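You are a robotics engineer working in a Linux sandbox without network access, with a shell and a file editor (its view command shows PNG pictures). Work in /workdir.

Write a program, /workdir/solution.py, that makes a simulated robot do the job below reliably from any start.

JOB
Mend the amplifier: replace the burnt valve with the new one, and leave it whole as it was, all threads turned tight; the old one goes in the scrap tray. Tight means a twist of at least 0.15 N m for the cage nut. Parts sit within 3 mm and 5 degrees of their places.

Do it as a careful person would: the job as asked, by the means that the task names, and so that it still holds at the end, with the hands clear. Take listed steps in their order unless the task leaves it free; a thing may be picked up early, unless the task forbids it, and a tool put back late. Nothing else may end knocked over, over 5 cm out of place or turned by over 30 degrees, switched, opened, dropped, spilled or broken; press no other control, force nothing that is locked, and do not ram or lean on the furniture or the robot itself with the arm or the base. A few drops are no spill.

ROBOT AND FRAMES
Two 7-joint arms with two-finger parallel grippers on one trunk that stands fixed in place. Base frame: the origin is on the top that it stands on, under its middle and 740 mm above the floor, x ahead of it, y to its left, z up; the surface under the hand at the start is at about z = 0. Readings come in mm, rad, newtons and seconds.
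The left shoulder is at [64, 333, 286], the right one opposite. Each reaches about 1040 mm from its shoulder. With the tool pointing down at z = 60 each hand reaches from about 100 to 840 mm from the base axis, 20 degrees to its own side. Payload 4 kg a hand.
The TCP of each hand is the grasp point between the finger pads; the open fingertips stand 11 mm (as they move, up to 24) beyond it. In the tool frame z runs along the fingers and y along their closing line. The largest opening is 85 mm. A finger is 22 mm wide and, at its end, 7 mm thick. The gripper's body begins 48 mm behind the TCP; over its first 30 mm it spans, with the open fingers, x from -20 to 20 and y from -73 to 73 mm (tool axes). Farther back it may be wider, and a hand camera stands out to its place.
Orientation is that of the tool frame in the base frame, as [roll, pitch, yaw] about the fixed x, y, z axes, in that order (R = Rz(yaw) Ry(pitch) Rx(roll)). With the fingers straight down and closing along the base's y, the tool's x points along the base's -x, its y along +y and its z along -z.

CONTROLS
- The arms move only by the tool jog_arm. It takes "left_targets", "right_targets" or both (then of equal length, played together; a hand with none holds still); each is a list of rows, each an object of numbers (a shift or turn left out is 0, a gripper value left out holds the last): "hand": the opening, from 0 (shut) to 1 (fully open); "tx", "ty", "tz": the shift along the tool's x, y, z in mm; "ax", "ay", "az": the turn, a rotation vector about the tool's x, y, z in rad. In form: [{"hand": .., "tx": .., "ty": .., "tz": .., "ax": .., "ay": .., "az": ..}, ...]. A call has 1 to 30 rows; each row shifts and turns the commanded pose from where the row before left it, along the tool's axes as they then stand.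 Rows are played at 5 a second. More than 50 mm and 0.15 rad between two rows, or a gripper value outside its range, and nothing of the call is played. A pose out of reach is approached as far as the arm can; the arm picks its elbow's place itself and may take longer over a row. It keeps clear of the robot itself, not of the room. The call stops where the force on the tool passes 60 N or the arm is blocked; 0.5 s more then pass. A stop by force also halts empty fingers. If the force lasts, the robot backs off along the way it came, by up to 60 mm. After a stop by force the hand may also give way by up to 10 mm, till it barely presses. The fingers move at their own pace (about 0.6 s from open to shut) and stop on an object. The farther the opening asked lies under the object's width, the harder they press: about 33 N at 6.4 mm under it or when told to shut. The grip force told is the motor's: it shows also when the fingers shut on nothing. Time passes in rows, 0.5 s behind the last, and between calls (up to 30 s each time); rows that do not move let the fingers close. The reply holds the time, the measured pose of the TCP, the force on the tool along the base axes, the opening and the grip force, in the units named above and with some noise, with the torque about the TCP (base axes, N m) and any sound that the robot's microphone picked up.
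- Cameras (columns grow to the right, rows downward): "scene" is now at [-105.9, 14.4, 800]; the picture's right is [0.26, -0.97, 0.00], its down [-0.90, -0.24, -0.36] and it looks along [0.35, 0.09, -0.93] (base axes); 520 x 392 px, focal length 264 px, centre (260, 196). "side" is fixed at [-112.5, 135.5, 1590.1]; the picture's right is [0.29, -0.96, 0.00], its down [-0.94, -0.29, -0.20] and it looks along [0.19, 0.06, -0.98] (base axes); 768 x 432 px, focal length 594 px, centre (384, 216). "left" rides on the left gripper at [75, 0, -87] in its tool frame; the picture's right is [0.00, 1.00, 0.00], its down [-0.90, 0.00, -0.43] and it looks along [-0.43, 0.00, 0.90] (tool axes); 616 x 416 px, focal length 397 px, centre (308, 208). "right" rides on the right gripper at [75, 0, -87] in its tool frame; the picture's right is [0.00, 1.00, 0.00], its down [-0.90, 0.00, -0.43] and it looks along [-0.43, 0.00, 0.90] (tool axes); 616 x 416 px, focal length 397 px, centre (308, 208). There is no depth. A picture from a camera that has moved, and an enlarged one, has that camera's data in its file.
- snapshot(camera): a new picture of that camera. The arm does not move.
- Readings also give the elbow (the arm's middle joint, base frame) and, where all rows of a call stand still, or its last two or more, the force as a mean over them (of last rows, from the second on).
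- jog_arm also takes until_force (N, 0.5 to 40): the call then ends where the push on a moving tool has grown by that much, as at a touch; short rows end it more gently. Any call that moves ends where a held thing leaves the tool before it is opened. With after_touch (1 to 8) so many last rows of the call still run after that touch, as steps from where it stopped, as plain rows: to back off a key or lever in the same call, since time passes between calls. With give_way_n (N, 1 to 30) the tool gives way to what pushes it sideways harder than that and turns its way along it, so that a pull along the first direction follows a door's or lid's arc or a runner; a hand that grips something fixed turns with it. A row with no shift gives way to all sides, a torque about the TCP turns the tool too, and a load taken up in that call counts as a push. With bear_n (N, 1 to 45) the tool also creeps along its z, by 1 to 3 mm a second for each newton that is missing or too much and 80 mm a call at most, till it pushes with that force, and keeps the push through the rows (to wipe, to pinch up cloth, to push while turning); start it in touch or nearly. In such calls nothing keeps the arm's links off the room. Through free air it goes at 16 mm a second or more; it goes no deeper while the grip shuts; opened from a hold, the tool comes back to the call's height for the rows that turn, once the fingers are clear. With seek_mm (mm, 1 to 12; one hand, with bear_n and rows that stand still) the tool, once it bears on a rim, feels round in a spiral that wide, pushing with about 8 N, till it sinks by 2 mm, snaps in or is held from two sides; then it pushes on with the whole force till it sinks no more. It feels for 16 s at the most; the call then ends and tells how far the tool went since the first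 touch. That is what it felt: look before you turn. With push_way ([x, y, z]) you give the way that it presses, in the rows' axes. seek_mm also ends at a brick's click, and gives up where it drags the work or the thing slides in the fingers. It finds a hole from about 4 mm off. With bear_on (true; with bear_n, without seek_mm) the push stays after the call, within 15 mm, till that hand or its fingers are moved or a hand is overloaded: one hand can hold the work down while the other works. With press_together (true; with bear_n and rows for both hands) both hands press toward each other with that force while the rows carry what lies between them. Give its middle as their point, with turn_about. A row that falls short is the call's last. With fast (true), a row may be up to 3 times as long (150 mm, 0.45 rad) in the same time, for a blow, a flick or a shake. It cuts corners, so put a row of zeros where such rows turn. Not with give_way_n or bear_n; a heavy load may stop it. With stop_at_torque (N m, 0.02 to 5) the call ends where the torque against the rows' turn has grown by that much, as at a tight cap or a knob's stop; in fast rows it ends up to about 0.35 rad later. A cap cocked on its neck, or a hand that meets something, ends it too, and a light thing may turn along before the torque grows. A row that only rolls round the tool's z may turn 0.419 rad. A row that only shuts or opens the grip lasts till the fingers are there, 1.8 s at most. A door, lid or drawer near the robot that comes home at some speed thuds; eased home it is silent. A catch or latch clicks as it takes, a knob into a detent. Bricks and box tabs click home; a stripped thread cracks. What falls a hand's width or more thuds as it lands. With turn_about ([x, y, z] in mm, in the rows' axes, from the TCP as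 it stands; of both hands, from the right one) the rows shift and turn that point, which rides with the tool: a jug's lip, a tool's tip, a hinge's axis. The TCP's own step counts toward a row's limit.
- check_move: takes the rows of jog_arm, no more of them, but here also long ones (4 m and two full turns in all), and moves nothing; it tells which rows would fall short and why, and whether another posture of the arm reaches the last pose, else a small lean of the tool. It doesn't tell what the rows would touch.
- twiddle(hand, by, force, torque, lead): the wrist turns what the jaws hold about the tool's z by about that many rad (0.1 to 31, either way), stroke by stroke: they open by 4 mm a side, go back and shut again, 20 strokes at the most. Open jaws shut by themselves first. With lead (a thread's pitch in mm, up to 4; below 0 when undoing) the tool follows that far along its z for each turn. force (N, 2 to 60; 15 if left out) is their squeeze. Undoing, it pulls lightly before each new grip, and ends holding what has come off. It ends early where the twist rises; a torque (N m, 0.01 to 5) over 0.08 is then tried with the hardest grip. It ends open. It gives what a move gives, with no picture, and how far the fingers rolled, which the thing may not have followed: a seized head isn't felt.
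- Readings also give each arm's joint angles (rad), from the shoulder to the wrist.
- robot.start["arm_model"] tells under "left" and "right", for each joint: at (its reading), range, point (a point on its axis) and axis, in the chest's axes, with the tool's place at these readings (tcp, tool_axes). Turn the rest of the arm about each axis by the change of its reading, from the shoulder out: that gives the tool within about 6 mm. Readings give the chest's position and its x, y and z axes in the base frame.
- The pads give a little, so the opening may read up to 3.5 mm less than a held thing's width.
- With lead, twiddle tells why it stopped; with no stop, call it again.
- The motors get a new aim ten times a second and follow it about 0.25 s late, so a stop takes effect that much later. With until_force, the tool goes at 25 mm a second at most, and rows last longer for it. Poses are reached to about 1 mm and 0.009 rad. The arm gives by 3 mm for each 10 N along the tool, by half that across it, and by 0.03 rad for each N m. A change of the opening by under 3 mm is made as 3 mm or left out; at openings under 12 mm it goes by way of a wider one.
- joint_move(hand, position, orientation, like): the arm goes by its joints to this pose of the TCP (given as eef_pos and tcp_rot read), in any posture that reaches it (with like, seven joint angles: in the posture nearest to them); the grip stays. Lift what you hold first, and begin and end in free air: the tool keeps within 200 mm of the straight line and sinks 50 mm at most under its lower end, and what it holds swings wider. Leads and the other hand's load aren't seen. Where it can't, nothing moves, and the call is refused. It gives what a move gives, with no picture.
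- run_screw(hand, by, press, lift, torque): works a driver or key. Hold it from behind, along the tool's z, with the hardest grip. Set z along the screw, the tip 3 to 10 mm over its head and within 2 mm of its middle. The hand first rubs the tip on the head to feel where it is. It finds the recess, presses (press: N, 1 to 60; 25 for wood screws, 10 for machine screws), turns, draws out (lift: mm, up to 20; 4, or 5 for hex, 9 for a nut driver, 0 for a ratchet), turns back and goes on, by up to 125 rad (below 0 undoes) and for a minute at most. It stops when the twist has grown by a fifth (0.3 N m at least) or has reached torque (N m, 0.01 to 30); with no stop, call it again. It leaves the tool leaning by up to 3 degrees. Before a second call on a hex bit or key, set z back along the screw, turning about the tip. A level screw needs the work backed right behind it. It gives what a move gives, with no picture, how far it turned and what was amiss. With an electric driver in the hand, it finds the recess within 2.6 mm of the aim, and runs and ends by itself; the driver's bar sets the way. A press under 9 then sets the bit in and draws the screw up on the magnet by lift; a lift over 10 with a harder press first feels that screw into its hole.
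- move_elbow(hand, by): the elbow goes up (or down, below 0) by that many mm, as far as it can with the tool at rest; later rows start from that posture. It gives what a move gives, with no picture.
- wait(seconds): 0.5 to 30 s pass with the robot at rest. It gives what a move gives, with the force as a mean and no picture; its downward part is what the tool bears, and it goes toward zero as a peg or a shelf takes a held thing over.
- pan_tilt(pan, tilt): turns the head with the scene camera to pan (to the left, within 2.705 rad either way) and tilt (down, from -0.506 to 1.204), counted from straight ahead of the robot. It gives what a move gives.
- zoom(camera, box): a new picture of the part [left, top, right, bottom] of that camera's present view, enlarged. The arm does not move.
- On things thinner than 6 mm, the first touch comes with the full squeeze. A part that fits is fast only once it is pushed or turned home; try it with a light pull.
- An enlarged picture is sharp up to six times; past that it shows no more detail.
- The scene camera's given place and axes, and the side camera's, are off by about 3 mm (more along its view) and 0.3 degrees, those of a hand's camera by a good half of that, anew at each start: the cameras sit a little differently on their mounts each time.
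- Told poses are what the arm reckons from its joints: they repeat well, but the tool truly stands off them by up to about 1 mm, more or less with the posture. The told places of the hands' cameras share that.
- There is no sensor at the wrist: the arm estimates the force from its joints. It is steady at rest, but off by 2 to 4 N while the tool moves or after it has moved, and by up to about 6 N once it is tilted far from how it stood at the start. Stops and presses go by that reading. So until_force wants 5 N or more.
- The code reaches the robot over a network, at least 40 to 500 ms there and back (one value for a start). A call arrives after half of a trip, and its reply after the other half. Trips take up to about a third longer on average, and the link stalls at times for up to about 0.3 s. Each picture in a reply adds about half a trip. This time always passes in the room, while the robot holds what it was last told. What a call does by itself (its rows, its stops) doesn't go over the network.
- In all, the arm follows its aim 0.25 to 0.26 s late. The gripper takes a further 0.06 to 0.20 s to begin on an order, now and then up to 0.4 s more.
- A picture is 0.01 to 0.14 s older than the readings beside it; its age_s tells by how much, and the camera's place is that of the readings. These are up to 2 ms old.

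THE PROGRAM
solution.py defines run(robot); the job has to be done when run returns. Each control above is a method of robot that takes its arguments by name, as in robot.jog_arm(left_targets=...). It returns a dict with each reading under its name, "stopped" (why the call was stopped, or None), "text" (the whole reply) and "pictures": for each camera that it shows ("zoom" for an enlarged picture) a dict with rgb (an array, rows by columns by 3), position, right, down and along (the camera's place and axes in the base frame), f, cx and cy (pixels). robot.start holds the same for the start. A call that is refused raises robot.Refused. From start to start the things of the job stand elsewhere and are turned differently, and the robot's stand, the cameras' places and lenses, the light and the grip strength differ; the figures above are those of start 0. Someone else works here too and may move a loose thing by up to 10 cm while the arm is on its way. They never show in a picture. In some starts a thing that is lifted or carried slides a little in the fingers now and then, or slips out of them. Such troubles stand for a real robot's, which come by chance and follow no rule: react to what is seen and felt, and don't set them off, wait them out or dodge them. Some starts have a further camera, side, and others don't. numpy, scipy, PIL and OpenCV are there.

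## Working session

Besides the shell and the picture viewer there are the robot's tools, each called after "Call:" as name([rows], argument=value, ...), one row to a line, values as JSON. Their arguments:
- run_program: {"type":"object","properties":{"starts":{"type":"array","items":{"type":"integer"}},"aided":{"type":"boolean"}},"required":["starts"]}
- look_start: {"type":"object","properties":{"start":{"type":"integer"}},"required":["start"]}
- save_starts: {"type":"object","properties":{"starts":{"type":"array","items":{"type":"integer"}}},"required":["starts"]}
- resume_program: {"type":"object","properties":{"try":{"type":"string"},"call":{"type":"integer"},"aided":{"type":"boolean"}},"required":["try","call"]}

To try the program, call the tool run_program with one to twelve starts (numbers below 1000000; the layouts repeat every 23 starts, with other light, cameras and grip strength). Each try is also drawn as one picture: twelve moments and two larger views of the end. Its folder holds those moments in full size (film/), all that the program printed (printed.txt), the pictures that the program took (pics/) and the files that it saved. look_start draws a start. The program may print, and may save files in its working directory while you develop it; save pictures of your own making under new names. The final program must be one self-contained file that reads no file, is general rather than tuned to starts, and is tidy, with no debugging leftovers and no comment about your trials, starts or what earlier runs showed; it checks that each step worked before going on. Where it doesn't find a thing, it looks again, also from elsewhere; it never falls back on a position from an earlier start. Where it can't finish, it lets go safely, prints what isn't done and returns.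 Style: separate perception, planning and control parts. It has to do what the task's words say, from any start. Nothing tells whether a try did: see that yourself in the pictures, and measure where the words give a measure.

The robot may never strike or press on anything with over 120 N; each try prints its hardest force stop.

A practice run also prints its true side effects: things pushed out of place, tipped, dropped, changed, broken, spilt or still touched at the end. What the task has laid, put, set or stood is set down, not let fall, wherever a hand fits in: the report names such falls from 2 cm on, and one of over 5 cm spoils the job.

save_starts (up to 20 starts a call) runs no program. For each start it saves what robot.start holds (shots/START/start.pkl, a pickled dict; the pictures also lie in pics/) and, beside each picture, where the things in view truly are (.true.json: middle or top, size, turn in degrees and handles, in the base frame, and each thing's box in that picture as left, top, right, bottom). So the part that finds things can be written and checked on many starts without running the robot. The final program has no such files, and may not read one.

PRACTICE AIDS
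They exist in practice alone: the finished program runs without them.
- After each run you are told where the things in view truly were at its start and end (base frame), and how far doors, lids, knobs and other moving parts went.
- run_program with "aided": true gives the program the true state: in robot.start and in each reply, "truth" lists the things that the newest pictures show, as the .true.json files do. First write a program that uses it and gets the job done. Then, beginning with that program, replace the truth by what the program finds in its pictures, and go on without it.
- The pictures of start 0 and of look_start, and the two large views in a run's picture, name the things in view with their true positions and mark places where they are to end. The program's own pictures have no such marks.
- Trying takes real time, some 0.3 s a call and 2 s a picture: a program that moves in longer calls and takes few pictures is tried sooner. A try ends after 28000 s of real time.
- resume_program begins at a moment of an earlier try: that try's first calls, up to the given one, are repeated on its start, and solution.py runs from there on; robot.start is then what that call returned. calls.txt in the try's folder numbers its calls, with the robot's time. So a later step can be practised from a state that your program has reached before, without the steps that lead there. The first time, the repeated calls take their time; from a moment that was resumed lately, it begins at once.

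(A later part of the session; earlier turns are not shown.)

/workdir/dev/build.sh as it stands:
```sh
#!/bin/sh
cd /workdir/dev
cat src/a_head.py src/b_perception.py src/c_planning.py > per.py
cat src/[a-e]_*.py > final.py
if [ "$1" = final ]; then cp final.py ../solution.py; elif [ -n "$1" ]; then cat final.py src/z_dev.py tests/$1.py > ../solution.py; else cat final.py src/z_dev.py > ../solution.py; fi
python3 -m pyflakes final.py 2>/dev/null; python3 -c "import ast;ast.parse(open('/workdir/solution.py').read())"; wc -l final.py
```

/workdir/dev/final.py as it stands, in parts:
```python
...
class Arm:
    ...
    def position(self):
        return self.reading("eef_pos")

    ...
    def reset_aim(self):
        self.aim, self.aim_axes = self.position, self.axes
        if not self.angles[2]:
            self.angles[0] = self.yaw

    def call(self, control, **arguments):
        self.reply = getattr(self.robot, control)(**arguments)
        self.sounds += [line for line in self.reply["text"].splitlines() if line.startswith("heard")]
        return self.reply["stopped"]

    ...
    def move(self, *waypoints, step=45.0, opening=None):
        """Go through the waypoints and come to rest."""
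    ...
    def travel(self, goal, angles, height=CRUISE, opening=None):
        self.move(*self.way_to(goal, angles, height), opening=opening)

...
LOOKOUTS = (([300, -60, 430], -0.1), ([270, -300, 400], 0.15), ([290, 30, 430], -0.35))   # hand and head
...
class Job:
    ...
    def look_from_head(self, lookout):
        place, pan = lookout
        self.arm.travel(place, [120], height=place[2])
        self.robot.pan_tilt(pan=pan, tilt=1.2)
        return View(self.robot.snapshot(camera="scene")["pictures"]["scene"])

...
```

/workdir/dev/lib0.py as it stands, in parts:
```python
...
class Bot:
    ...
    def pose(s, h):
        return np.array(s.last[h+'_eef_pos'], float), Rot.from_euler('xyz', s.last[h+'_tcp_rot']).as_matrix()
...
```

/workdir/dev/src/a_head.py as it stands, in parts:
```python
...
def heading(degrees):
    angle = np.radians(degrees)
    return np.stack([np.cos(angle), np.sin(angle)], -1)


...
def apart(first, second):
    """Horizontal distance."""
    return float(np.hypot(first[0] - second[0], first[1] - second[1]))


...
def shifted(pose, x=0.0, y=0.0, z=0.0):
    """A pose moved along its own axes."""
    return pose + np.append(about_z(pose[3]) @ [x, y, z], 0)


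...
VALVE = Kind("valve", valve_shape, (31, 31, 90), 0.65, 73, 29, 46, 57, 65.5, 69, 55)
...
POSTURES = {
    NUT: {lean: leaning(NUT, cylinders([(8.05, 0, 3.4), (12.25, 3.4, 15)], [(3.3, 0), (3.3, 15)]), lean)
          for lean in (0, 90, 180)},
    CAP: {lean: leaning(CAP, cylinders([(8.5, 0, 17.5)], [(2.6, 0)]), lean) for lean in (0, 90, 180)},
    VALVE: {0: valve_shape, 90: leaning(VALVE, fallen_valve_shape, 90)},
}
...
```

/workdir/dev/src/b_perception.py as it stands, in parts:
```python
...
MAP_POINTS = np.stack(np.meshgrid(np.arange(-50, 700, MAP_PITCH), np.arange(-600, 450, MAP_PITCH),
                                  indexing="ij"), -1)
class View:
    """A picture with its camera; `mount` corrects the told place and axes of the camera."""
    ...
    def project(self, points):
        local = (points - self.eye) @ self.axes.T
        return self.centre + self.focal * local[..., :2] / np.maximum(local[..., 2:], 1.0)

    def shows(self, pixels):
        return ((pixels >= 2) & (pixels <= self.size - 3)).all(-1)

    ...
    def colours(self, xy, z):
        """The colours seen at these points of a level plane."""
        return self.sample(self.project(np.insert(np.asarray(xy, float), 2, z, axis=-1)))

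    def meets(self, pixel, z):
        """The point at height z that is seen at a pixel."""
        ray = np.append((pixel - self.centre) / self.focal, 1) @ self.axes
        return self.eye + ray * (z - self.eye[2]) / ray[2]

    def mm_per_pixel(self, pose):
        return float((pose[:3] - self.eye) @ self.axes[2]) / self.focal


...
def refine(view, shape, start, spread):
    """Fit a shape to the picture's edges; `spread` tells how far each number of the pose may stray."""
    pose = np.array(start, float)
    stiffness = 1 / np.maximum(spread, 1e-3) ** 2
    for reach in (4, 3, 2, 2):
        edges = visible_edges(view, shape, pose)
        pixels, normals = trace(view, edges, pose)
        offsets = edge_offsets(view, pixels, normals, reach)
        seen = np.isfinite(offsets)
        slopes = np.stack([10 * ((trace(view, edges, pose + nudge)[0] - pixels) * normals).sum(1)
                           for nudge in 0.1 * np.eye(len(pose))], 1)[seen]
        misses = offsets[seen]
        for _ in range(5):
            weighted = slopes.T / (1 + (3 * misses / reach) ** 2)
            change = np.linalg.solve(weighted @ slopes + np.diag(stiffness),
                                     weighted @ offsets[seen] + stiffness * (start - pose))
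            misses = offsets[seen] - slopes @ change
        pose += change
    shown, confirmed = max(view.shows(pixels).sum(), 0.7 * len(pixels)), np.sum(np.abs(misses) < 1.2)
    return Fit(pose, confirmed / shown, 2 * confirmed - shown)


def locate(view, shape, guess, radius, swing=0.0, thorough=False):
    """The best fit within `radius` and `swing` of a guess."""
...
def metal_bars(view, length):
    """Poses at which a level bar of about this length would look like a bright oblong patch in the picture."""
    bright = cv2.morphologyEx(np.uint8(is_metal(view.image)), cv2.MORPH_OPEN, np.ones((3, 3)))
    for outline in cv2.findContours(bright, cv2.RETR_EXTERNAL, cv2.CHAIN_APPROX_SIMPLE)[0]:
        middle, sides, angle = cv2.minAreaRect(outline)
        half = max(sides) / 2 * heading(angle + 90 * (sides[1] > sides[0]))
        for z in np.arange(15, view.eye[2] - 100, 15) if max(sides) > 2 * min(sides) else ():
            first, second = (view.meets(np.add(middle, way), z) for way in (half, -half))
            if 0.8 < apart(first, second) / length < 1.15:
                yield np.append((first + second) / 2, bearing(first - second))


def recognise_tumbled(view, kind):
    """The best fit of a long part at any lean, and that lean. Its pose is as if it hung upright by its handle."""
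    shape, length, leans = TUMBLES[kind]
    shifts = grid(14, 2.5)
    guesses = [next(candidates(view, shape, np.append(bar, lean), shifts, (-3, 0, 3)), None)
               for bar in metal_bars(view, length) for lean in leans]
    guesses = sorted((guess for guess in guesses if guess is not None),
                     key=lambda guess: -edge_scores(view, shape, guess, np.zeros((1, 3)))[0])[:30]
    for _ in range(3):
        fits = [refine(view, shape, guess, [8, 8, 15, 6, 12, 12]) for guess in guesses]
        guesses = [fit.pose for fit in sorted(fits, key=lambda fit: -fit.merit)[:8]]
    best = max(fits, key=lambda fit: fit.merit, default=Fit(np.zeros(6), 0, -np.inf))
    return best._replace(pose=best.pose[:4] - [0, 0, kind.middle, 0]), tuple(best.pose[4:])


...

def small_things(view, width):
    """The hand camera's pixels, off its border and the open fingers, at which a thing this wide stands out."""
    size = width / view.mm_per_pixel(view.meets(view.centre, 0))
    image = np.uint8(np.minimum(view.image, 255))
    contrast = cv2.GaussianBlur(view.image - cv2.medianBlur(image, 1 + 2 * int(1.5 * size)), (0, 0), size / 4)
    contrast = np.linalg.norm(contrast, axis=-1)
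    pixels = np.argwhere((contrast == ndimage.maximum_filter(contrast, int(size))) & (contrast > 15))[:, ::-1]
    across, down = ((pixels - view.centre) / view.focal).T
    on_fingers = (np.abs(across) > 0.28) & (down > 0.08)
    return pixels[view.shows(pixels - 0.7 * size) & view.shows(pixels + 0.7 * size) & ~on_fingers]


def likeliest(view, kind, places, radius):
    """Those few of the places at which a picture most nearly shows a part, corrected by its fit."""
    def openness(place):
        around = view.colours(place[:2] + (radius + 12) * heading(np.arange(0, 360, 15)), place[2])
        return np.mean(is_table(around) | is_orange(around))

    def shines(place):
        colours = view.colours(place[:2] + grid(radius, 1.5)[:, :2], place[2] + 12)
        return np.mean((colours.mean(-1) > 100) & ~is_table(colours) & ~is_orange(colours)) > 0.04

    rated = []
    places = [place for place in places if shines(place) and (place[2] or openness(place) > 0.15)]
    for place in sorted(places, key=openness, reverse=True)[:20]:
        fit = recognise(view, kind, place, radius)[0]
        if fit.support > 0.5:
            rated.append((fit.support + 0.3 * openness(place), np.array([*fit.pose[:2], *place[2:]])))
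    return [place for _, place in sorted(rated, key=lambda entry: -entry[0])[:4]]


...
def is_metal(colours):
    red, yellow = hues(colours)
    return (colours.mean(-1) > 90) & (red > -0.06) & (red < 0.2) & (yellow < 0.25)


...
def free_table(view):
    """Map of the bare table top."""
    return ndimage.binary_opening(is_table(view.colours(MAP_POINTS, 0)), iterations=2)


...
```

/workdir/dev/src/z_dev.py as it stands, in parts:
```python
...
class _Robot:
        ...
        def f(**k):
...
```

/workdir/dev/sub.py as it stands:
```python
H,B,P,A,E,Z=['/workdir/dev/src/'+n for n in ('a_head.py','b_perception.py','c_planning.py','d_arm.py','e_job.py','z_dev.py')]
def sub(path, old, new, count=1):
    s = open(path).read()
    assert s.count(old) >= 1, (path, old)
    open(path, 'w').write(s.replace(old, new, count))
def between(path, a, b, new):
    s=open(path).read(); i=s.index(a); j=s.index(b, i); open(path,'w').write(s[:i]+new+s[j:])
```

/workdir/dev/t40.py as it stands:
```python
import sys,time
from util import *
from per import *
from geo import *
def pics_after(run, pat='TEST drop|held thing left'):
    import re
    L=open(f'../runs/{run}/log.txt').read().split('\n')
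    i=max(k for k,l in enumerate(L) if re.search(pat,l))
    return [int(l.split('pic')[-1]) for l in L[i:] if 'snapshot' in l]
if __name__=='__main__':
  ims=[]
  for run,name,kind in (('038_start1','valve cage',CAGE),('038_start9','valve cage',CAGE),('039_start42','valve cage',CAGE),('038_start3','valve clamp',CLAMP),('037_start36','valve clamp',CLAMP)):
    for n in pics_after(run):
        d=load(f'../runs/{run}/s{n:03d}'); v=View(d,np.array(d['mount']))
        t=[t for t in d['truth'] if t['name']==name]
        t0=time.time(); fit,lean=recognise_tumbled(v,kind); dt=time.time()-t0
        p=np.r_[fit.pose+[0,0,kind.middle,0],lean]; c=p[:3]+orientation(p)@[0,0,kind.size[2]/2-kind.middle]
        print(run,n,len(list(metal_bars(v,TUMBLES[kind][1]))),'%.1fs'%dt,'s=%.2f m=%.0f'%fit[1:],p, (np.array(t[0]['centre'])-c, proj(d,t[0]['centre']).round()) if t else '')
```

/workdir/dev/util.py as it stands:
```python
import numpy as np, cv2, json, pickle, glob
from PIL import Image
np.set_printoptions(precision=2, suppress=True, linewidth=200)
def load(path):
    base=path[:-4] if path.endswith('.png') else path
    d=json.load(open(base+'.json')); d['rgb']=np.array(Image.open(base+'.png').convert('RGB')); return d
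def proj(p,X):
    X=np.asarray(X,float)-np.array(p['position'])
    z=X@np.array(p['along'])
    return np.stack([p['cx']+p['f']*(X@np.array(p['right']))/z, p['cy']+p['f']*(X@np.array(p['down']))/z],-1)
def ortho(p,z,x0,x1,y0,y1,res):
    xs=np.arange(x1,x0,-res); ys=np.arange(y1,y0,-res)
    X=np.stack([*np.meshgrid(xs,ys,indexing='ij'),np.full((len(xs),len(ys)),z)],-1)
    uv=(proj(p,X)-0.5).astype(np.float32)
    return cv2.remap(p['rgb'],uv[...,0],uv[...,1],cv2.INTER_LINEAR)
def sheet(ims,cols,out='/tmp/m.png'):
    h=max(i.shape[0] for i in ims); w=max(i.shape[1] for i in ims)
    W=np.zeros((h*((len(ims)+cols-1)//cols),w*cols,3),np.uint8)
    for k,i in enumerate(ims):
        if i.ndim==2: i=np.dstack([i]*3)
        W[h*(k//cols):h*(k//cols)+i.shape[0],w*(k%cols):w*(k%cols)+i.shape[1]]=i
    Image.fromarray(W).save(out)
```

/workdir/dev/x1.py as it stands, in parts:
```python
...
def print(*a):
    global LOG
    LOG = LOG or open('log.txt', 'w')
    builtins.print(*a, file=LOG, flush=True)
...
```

```bash
cd /workdir/dev && python3 - <<'EOF'
from sub import *
sub(B,"return (colours.mean(-1) > 90) & (red > -0.06) & (red < 0.2) & (yellow < 0.25)","return (colours.mean(-1) > 82) & (np.abs(red + 0.03) < 0.1) & (np.abs(yellow - red - 0.18) < 0.1)")
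between(B,'def small_things(view, width):','def likeliest(','''def off_fingers(view, pixels):
    """Whether pixels of the hand camera lie clear of the open fingers."""
    across, down = ((pixels - view.centre) / view.focal).T
    return (np.abs(across) < 0.28) | (down < 0.08)


def small_things(view, width):
    """The hand camera's pixels, off its border and the fingers, at which a thing this wide stands out."""
    size = width / view.mm_per_pixel(view.meets(view.centre, 0))
    image = np.uint8(np.minimum(view.image, 255))
    contrast = cv2.GaussianBlur(view.image - cv2.medianBlur(image, 1 + 2 * int(1.5 * size)), (0, 0), size / 4)
    contrast = np.linalg.norm(contrast, axis=-1)
    pixels = np.argwhere((contrast == ndimage.maximum_filter(contrast, int(size))) & (contrast > 15))[:, ::-1]
    return pixels[view.shows(pixels - 0.7 * size) & view.shows(pixels + 0.7 * size) & off_fingers(view, pixels)]


''')
sub(B,'''        half = max(sides) / 2 * heading(angle + 90 * (sides[1] > sides[0]))
        for z in np.arange(15, view.eye[2] - 100, 15) if max(sides) > 2 * min(sides) else ():
''','''        if max(sides) < 2 * min(sides) or not off_fingers(view, np.array(middle)):
            continue
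        half = max(sides) / 2 * heading(angle + 90 * (sides[1] > sides[0]))
        for z in np.arange(15, view.eye[2] - 100, 15):
''')
sub(B,'''    for _ in range(3):
        fits = [refine(view, shape, guess, [8, 8, 15, 6, 12, 12])''','''    for _ in range(5):
        fits = [refine(view, shape, guess, [8, 8, 15, 6, 12, 12])''')
EOF
./build.sh; python3 t40.py | awk '{split($5,a,"="); if (a[2]>0.58) print}' | cut -c1-150
cat > t41.py <<'EOF'
from t40 import *
for run,name in [(f'038_start{k}','burnt valve') for k in (0,4,5,6,7)]+[('038_start8','new valve'),('038_start9','new valve')]:
    out=[]
    for n in pics_after(run):
        d=load(f'../runs/{run}/s{n:03d}'); v=View(d,np.array(d['mount']))
        t=[t for t in d['truth'] if t['name']==name]
        if not t: continue
        c=np.array(t[0]['centre']); 
        if not v.shows(v.project(c)[None]+[[-30,-30],[30,30]]).all() or not off_fingers(v,v.project(c)): continue
        z=55 if c[2]>50 else 0
        fit=max((locate(v,POSTURES[VALVE][90],np.array([c[0]+5,c[1]-5,z,y]),25,45,True) for y in (0,90,180,270)),key=lambda f:f.merit)
        mid=shifted(fit.pose,-10)
        out.append('%d:%.2f/%.0f/%.0f'%(n,fit.support,apart(mid,c),fit.pose[3]))
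    print(run,' '.join(out))
EOF
python3 t41.py
```

```text
1707 final.py
038_start1 17 3 0.7s s=0.82 m=63 [212.48 116.01 227.9  -87.12   5.89  29.18] (array([ 0.2 , -1.65, -1.71]), array([177., 148.]))
038_start1 20 15 1.8s s=0.70 m=35 [213.65 112.28 217.72 -87.09   4.58  27.47] (array([0.72, 3.41, 9.53]), array([417.,  28.]))
038_start9 19 12 1.5s s=0.65 m=19 [170.07 102.51 173.14 -90.29  -6.26  -2.02] (array([ 272.33, -121.21,  -58.58]), array([574., 197.]))
038_start9 21 2 0.6s s=0.59 m=16 [180.74 224.31 258.07 -91.23   0.1  -94.69] (array([ 326.02, -251.74, -215.55]), array([516., 356.]))
038_start9 23 9 1.3s s=0.60 m=16 [ 250.64 -497.28   99.87  -91.97   -4.06  -90.1 ] (array([256.32, 468.97, -51.99]), array([653., 347.]))
038_start9 24 7 1.0s s=0.89 m=63 [ 467.49  -87.69   42.22 -154.26    1.79  -81.94] (array([ 1.06,  1.81, 15.17]), array([268.,   6.]))
039_start42 17 6 0.9s s=0.80 m=55 [586.32 -29.02   8.65 -85.76  -1.4  -89.67] (array([-11.51,   8.98,  25.74]), array([391., 139.]))
039_start42 18 6 1.0s s=0.86 m=86 [574.67 -20.12  31.35 -85.94  -0.12 -91.03] (array([ 0.15, -0.15,  1.44]), array([379., 155.]))
039_start42 21 6 1.0s s=0.81 m=78 [572.88 -12.66  10.46  93.96  -3.13  88.7 ] (array([ 1.95, -7.8 , 25.06]), array([239., 116.]))
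039_start42 27 6 1.0s s=0.63 m=17 [ 311.64  319.89  171.08 -187.59   34.37   -0.92] (array([ 158.73, -340.96,  -81.79]), array([569., 347.]))
039_start42 30 5 0.9s s=0.70 m=50 [583.88 -19.65  32.61 -86.32  -0.62 -78.99] (array([-10.26,  -0.99,  14.19]), array([308., 185.]))
038_start3 26 2 0.4s s=0.99 m=72 [252.67 -33.94  46.71 -82.6   23.22   2.92] (array([ 0.33, -1.86, -3.87]), array([273., 125.]))
038_start3 27 4 0.6s s=0.96 m=84 [253.08 -32.92  49.51 -82.67  23.65   2.51] (array([-0.06, -2.89, -6.68]), array([283., 118.]))
038_start3 28 7 0.9s s=0.96 m=84 [254.24 -35.74  44.97 -82.53  22.61   0.96] (array([-1.17, -0.03, -2.12]), array([264., 156.]))
038_start3 29 2 0.5s s=0.99 m=90 [251.5  -33.94  46.35 -82.55  23.14   3.69] (array([ 1.47, -1.85, -3.52]), array([327., 209.]))
038_start3 37 8 0.8s s=0.92 m=78 [250.14 -35.03  49.35 -82.43  24.04   3.62] (array([ 2.84, -0.79, -6.53]), array([336.,  88.]))
037_start36 56 2 0.3s s=0.99 m=90 [ 357.18 -250.56   22.83  -90.57    7.39    1.05] (array([-1.22,  0.31,  0.16]), array([355., 260.]))
037_start36 57 4 0.5s s=0.99 m=90 [ 357.67 -249.88   24.34  -90.55    7.79    0.99] (array([-1.71, -0.39, -1.36]), array([333., 185.]))
037_start36 58 2 0.3s s=0.99 m=90 [ 357.17 -250.84   22.23  -90.55    7.35    0.57] (array([-1.19,  0.59,  0.75]), array([304., 177.]))
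037_start36 59 2 0.3s s=0.96 m=84 [ 357.22 -250.93   22.16  -90.55    7.39    1.02] (array([-1.26,  0.68,  0.83]), array([298., 237.]))
037_start36 60 2 0.4s s=0.99 m=90 [ 355.33 -250.5    22.38  -88.18    6.97    1.96] (array([-1.39,  0.26,  0.6 ]), array([299., 183.]))
038_start0 39:0.58/5/112 49:0.58/1/103 54:0.70/3/104
038_start4 30:0.69/1/271 32:0.77/0/273 33:0.72/1/271 35:0.85/1/272 40:0.81/2/272 45:0.80/1/271 52:0.80/3/272 67:0.85/1/272
038_start5 30:0.88/0/285 31:0.80/1/286 32:0.86/1/286 33:0.78/0/284 34:0.84/0/286 35:0.86/0/286 40:0.85/1/286 45:0.85/0/286 50:0.85/1/285 73:0.82/0/284
038_start6 30:0.76/2/135 35:0.76/4/-40 40:0.81/1/136 45:0.89/3/135
038_start7 30:0.83/2/77 35:0.77/1/76 40:0.77/1/77 50:0.89/1/77 69:0.85/1/76
038_start8 37:0.59/8/-6 38:0.78/2/165 39:0.69/23/-17 40:0.64/7/-8 45:0.77/2/164 50:0.55/13/-30 60:0.57/16/174 73:0.78/2/164 78:0.69/2/172
038_start9 20:0.91/2/87 24:0.74/3/267 30:0.85/3/88
```

```bash
cd /workdir/dev && cat > tests/wall.py <<'EOF'


def _test(robot):
    job = Job(robot); arm = job.arm
    arm.move([300, *arm.aim[1:]])
    free = free_table(job.look_from_head(LOOKOUTS[1]))
    for y in (-250, -20):
        edge = MAP_POINTS[free][np.abs(MAP_POINTS[free][:, 1] - y) < 8][:, 0].max()
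        arm.travel([530, y, 60], [180], opening=85)
        rows, end = arm.rows([arm.aim + [130, 0, 0]], 5)
        stopped = arm.call('jog_arm', right_targets=rows, until_force=6)
        print(y, 'table edge', edge, 'back of hand', arm.position[0] + 56, bool(stopped))
        arm.reset_aim(); arm.move([520, y, 60])
_run = _test
EOF
./build.sh wall
```

```text
1707 final.py
```

Call:
run_program(starts=[19,6,7], aided=true)

```text
start 19: the program ran to its end; ended at 25 s after 10 calls; force stops 0; side effects: none; picture: runs/042_start19/film.png
truly, at the start (base frame, mm): amplifier chassis middle [202.0, 85.0, 94.0], turned -114.0 degrees; valve cage middle [162.0, 102.0, 128.0], turned -114.0 degrees; new valve middle [246.0, -141.0, 55.0], turned 164.0 degrees; cage nut middle [201.0, 190.0, 184.0], turned -114.0 degrees; cage nut middle [124.0, 14.0, 184.0], turned -114.0 degrees; scrap tray top [31.0, -180.0, 2.0], turned -84.0 degrees; valve stand middle [238.0, -170.0, 11.0], turned -106.0 degrees
truly, at the end (base frame, mm): amplifier chassis middle [202.0, 85.0, 94.0], turned -114.0 degrees; valve cage middle [162.0, 102.0, 128.0], turned -114.0 degrees; new valve middle [246.0, -141.0, 55.0], turned 164.0 degrees; cage nut middle [201.0, 190.0, 184.0], turned -114.0 degrees; cage nut middle [124.0, 14.0, 184.0], turned -114.0 degrees; scrap tray top [31.0, -180.0, 2.0], turned -84.0 degrees; valve stand middle [238.0, -170.0, 11.0], turned -106.0 degrees
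-250 table edge 625.0 back of hand 652.8 True
-20 table edge 625.0 back of hand 651.8 True

start 6: the program ran to its end; ended at 26 s after 10 calls; force stops 0; side effects: none; picture: runs/042_start6/film.png
truly, at the start (base frame, mm): amplifier chassis middle [236.0, 134.0, 94.0], turned -68.0 degrees; valve cage middle [196.0, 118.0, 128.0], turned -68.0 degrees; new valve middle [271.0, -79.0, 55.0], turned 152.0 degrees; cage nut middle [160.0, 207.0, 184.0], turned -68.0 degrees; cage nut middle [232.0, 29.0, 184.0], turned -68.0 degrees; scrap tray top [64.0, -166.0, 2.0], turned -59.0 degrees; amplifier leaflet middle [465.0, 556.0, 133.0], turned -77.0 degrees; valve stand middle [257.0, -105.0, 11.0], turned -118.0 degrees
truly, at the end (base frame, mm): amplifier chassis middle [236.0, 134.0, 94.0], turned -68.0 degrees; valve cage middle [196.0, 118.0, 128.0], turned -68.0 degrees; new valve middle [271.0, -79.0, 55.0], turned 152.0 degrees; cage nut middle [160.0, 207.0, 184.0], turned -68.0 degrees; cage nut middle [232.0, 29.0, 184.0], turned -68.0 degrees; scrap tray top [64.0, -166.0, 2.0], turned -59.0 degrees; valve stand middle [257.0, -105.0, 11.0], turned -118.0 degrees; amplifier leaflet middle [465.0, 556.0, 133.0], turned -77.0 degrees
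-250 table edge 635.0 back of hand 653.1 True
-20 table edge 635.0 back of hand 652.3 True

start 7: the program ran to its end; ended at 25 s after 10 calls; force stops 0; side effects: none; picture: runs/042_start7/film.png
truly, at the start (base frame, mm): amplifier chassis middle [181.0, 73.0, 94.0], turned -92.0 degrees; valve cage middle [138.0, 75.0, 128.0], turned -92.0 degrees; good valve middle [139.0, 103.0, 102.0], turned -92.0 degrees; new valve middle [208.0, -220.0, 55.0], turned 165.0 degrees; cage nut middle [141.0, 171.0, 184.0], turned -92.0 degrees; cage nut middle [135.0, -21.0, 184.0], turned -92.0 degrees; burnt valve middle [137.0, 47.0, 102.0], turned -92.0 degrees; scrap tray top [30.0, -180.0, 2.0], turned -93.0 degrees; amplifier leaflet middle [414.0, 362.0, 133.0], turned -93.0 degrees
truly, at the end (base frame, mm): amplifier chassis middle [181.0, 73.0, 94.0], turned -92.0 degrees; valve cage middle [138.0, 75.0, 128.0], turned -92.0 degrees; good valve middle [139.0, 103.0, 102.0], turned -92.0 degrees; new valve middle [208.0, -220.0, 55.0], turned 165.0 degrees; cage nut middle [141.0, 171.0, 184.0], turned -92.0 degrees; cage nut middle [135.0, -21.0, 184.0], turned -92.0 degrees; burnt valve middle [137.0, 47.0, 102.0], turned -92.0 degrees; scrap tray top [30.0, -180.0, 2.0], turned -93.0 degrees; amplifier leaflet middle [414.0, 362.0, 133.0], turned -93.0 degrees; valve stand middle [200.0, -249.0, 11.0], turned -105.0 degrees
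-250 table edge 600.0 back of hand 602.8 True
-20 table edge 600.0 back of hand 603.0 True
```

```bash
cd /workdir/dev; ls; wc -l src/*; cat build.sh; cat src/a_head.py
```

```text
build.sh
cal.json
core.py
crops.py
e1.py
e10.py
e11.py
e12.py
e13.py
e2.py
e3.py
e4.py
e5.py
e6.py
e7.py
e8.py
e9.py
final.py
geo.py
kin.py
layouts.json
layouts.pkl
lg.sh
lib0.py
mont.py
old
per.py
q.py
slip.sh
slips.sh
src
sub.py
t1.py
t10.py
t2.py
t20.py
t21.py
t22.py
t23.py
t24.py
t25.py
t26.py
t27.py
t28.py
t29.py
t3.py
t30.py
t4.py
t40.py
t41.py
t5.py
t6.py
t7.py
t8.py
t9.py
tests
ts.sh
util.py
x1.py
xs.py
  288 src/a_head.py
  320 src/b_perception.py
  290 src/c_planning.py
  182 src/d_arm.py
  627 src/e_job.py
   81 src/z_dev.py
 1788 total
#!/bin/sh
cd /workdir/dev
cat src/a_head.py src/b_perception.py src/c_planning.py > per.py
cat src/[a-e]_*.py > final.py
if [ "$1" = final ]; then cp final.py ../solution.py; elif [ -n "$1" ]; then cat final.py src/z_dev.py tests/$1.py > ../solution.py; else cat final.py src/z_dev.py > ../solution.py; fi
python3 -m pyflakes final.py 2>/dev/null; python3 -c "import ast;ast.parse(open('/workdir/solution.py').read())"; wc -l final.py
"""Replace the burnt valve of the amplifier with the new one.

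The right arm takes off the cage nuts, the cage, the clamp caps and the clamp, lays the burnt valve in the
scrap tray, plugs in the new one and puts everything back. Lengths are in mm and angles in degrees. A pose
is (x, y, z, yaw) in the base frame, z being the height of the thing's foot.
"""
from collections import namedtuple
from dataclasses import dataclass, replace
from functools import cached_property
from itertools import product

import cv2
import numpy as np
from scipy import ndimage
from scipy.optimize import least_squares
from scipy.spatial.transform import Rotation


class Unfinished(Exception):
    """A step cannot be done."""


class Unreachable(Unfinished):
    """The hand cannot get at a thing where it lies."""


class Dropped(Exception):
    """The held part has left the fingers."""


# ======================================================================================================
# Geometry of the parts
# ======================================================================================================

def heading(degrees):
    angle = np.radians(degrees)
    return np.stack([np.cos(angle), np.sin(angle)], -1)


def bearing(vector):
    return float(np.degrees(np.arctan2(vector[1], vector[0])))


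def about_z(degrees):
    cos, sin = heading(degrees)
    return np.array([[cos, -sin, 0], [sin, cos, 0], [0, 0, 1]])


def orientation(pose):
    """A thing's axes. After its yaw, the pose of a tumbled thing has a pitch and a roll."""
    return Rotation.from_euler("ZYX", [*pose[3:], 0, 0][:3], degrees=True).as_matrix()


def apart(first, second):
    """Horizontal distance."""
    return float(np.hypot(first[0] - second[0], first[1] - second[1]))


def nearest_angle(angle, wanted, period=180):
    return wanted + (angle - wanted + period / 2) % period - period / 2


def shifted(pose, x=0.0, y=0.0, z=0.0):
    """A pose moved along its own axes."""
    return pose + np.append(about_z(pose[3]) @ [x, y, z], 0)


# An edge is an array of samples, each a point and a tangent in the part's own frame. A shape is a function
# that gives the edges which a camera at `eye` (in that frame) sees.

def ring(radius, z, x=0.0, y=0.0, arc=(0, 360), count=36):
    way = heading(arc[0] + (arc[1] - arc[0]) * (np.arange(count) + 0.5) / count)
    return np.column_stack([[x, y] + radius * way, np.full(count, z), -way[:, 1], way[:, 0], np.zeros(count)])


def line(start, end, count):
    run = np.subtract(end, start)
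    share = (np.arange(count)[:, None] + 0.5) / count
    return np.hstack([start + share * run, np.tile(run / np.linalg.norm(run), (count, 1))])


def oblong(length, width, z, x=0.0, y=0.0, counts=(16, 10)):
    corners = [(x + a * length / 2, y + b * width / 2, z) for a, b in ((-1, -1), (1, -1), (1, 1), (-1, 1))]
    return np.vstack([line(corners[i], corners[(i + 1) % 4], counts[i % 2]) for i in range(4)])


def block(eye, size, z, spacing):
    """The edges that are seen of a block whose middle is at height z."""
    half, edges = np.divide(size, 2), []
    for axis, signs in product(range(3), product((-1, 1), repeat=2)):
        way, run = np.insert(signs, axis, 0), half * np.eye(3)[axis]
        if np.any((eye - [0, 0, z]) * way > half):
            middle = way * half + [0, 0, z]
            edges.append(line(middle - run, middle + run, max(2, int(size[axis] / spacing))))
    return np.vstack(edges)


def facing_arc(eye, radius, z, width, far=False):
    middle = bearing(eye) + 180 * far
    return ring(radius, z, arc=(middle - width / 2, middle + width / 2), count=20)


def flanks(eye, radius, low, high):
    side = radius * heading(bearing(eye) + 90)
    return np.vstack([line((*way, low), (*way, high), 4) for way in (side, -side)])


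def dome(eye, radius, z):
    """The skyline of a half ball whose centre is at height z."""
    sight = eye - [0, 0, z]
    distance = np.linalg.norm(sight)
    across = np.append(heading(bearing(eye) + 90), 0)
    axes = np.array([across, np.cross(sight / distance, across), sight / distance])
    arc = ring(radius * np.sqrt(1 - (radius / distance) ** 2), radius ** 2 / distance, arc=(0, 180), count=20)
    return np.hstack([arc[:, :3] @ axes + [0, 0, z], arc[:, 3:] @ axes])


def bore_shape(_eye):
    return [ring(3.15, 15)]


def nut_shape(eye):
    return bore_shape(eye) + [ring(12.05, 15)]


def cap_shape(eye):
    return [facing_arc(eye, 8.4, 0, 150), facing_arc(eye, 8.65, 16.6, 150, far=True), flanks(eye, 8.8, 2, 15)]


def clamp_shape(_eye):
    holes = ((3.5, 64), (3.5, -64), (11.4, 28), (11.4, -28))
    return [oblong(151.6, 34, 3, counts=(16, 6))] + [ring(radius, 3, x, count=12) for radius, x in holes]


def cage_shape(_eye):
    return [oblong(225.4, 67.6, 121, counts=(20, 8)), oblong(69, 8.8, 143.7, counts=(12, 6))]


def tumbled_cage_shape(eye):
    """The origin lies in the handle's bar."""
    return [block(eye, (226, 68, 121), -79, 14), block(eye, (70, 9, 9), 0, 5)]


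def tumbled_clamp_shape(eye):
    """The origin lies in the handle."""
    return [edge - [0, 0, CLAMP.middle, 0, 0, 0] for edge in clamp_shape(eye)]


def fallen_valve_shape(eye):
    sides = [flanks(eye, 15.4, 13, 32), flanks(eye, 14.6, 36, 56), flanks(eye, 14.6, 56, 76)]
    return sides + [facing_arc(eye, 15.4, 12, 150), facing_arc(eye, 14.6, 75.5, 150)[::2], dome(eye, 14.6, 75.5)]


def valve_shape(eye):
    return [facing_arc(eye, 15.45, 12, 130), facing_arc(eye, 12.95, 35.8, 170), dome(eye, 14.6, 75.5)]


def socket_shape(_eye):
    return [ring(18.05, 12), ring(3.8, 12, count=16)]


def stand_shape(_eye):
    return [oblong(119.6, 54, 22)]


def tray_shape(_eye):
    return [oblong(159, 118, 35)]


def chassis_shape(_eye):
    """The origin lies between the sockets, x runs along the row of studs and y toward the front."""
    deck = oblong(258.2, 177.4, 55, 0, -44.7, counts=(14, 10))
    capacitors = [ring(9.2, 104, x, -100.7, count=20) for x in (-18, 18)]
    transformers = [oblong(65.3, 29.2, 120.5, x, -96.9, counts=(8, 4)) for x in (-80, 80)]
    return [deck] + capacitors + transformers


def closed_cage_shape(eye):
    cage = [edge + [0, 0, 55, 0, 0, 0] for edge in cage_shape(eye)]
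    return cage + [ring(12, 191, x, count=20) for x in (-STUD, STUD)]


def closed_amplifier_shape(eye):
    return chassis_shape(eye)[1:] + closed_cage_shape(eye)


def cylinders(sections, bores):
    """The shape of a part made of cylinders (radius, low, high), with the mouths (radius, z) of its bore."""
    rims = [ring(radius, z, count=int(2.5 * radius)) for radius, *ends in sections for z in ends]
    rims += [ring(radius, z, count=16) for radius, z in bores]

    def shape(eye):
        edges = np.vstack(rims + [flanks(eye, *section) for section in sections])
        rays = edges[:, None, :3] + np.arange(1, 40, 1.5)[:, None] * eye / np.linalg.norm(eye)
        off_axis, z = np.hypot(rays[..., 0], rays[..., 1]), rays[..., 2]
        hidden = [(off_axis < radius - 0.1) & (z > low) & (z < high) for radius, low, high in sections]
        return [edges[~np.any(hidden, axis=(0, 2))]]

    return shape


def leaning(kind, upright, lean):
    """A round part's shape when it rests on the ground, leaning toward x."""
    turn = orientation([0, 0, 0, 0, lean])
    shift = [0, 0, kind.rest(lean)] - turn @ [0, 0, kind.middle]

    def shape(eye):
        edges = np.vstack(upright((eye - shift) @ turn))
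        return [np.hstack([edges[:, :3] @ turn.T + shift, edges[:, 3:] @ turn.T])]

    return shape


STUD, PIN, SOCKET = 96.0, 64.0, 28.0    # their distances from the amplifier's origin


@dataclass(frozen=True, eq=False)
class Kind:
    name: str
    shape: object
    size: tuple
    support: float          # share of its edges that a picture has to confirm
    grip: float = 0.0       # height of the TCP over its foot when it is held
    width: float = 0.0      # opening of the fingers shut on it
    opening: float = 0.0    # opening with which it is approached and left
    home: float = 0.0       # height of its foot when it is in place
    entered: float = 0.0    # its foot comes below this only if it has found its stud, pin or socket
    rim: float = 0.0        # height of its foot when it has missed them
    middle: float = 0.0     # height over its foot of the point about which it is thought to tip

    @property
    def round(self):
        return self.size[0] == self.size[1]

    def rest(self, lean):
        """The height of its middle over its pose."""
        return {90: self.size[0] / 2, 180: self.size[2] - self.middle}.get(lean, self.middle)


NUT = Kind("cage nut", nut_shape, (24.5, 24.5, 15), 0.6, 27, 23.8, 48, 176, 185.5, 188, 9.5)
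CAGE = Kind("cage", cage_shape, (226, 68, 145), 0.5, 150, 8.8, 40, 55, 59, 70, 139.5)
CAP = Kind("clamp cap", cap_shape, (17, 17, 17.5), 0.7, 27, 16, 35, 146, 152, 157, 9)
CLAMP = Kind("clamp", clamp_shape, (152, 34, 22), 0.5, 30, 6.8, 28, 143, 146.5, 157, 13)
VALVE = Kind("valve", valve_shape, (31, 31, 90), 0.65, 73, 29, 46, 57, 65.5, 69, 55)
STAND = Kind("valve stand", stand_shape, (120, 54, 22), 0.5)
TRAY = Kind("scrap tray", tray_shape, (160, 120, 35), 0.4)
AMPLIFIER = Kind("amplifier", closed_amplifier_shape, (260, 184, 200), 0.45)

IN_STAND = 10.0     # height of the new valve's foot in its stand
HANDLE = 70.0       # length of the cage's handle

# The shapes of the round parts by their lean: 0 upright, 90 lying with the top toward x, 180 upside down.
POSTURES = {
    NUT: {lean: leaning(NUT, cylinders([(8.05, 0, 3.4), (12.25, 3.4, 15)], [(3.3, 0), (3.3, 15)]), lean)
          for lean in (0, 90, 180)},
    CAP: {lean: leaning(CAP, cylinders([(8.5, 0, 17.5)], [(2.6, 0)]), lean) for lean in (0, 90, 180)},
    VALVE: {0: valve_shape, 90: leaning(VALVE, fallen_valve_shape, 90)},
}

# For the long parts: their shape when they have tumbled, the length of its bright metal, and likely leans.
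TUMBLES = {
    CAGE: (tumbled_cage_shape, HANDLE, [(0, roll) for roll in range(-90, 91, 15)]),
    CLAMP: (tumbled_clamp_shape, CLAMP.size[0], list(product(range(-45, 46, 15), (-25, 0, 25)))),
}


@dataclass(eq=False)
class Thing:
    kind: Kind
    pose: np.ndarray = None
    lean: object = 0            # a key of POSTURES, or a long part's (pitch, roll); None while it is not known
    offset: float = None        # its place along the amplifier's row of studs
    spot: np.ndarray = None     # its place on the table while the amplifier is open

    @property
    def tumbled(self):
        return bool(self.lean) and not self.kind.round

    @property
    def shape(self):
        return POSTURES[self.kind][self.lean] if self.lean and self.kind.round else self.kind.shape

    @property
    def middle(self):
        """From its pose up to its middle."""
        return np.array([0, 0, self.kind.rest(self.lean)])
```

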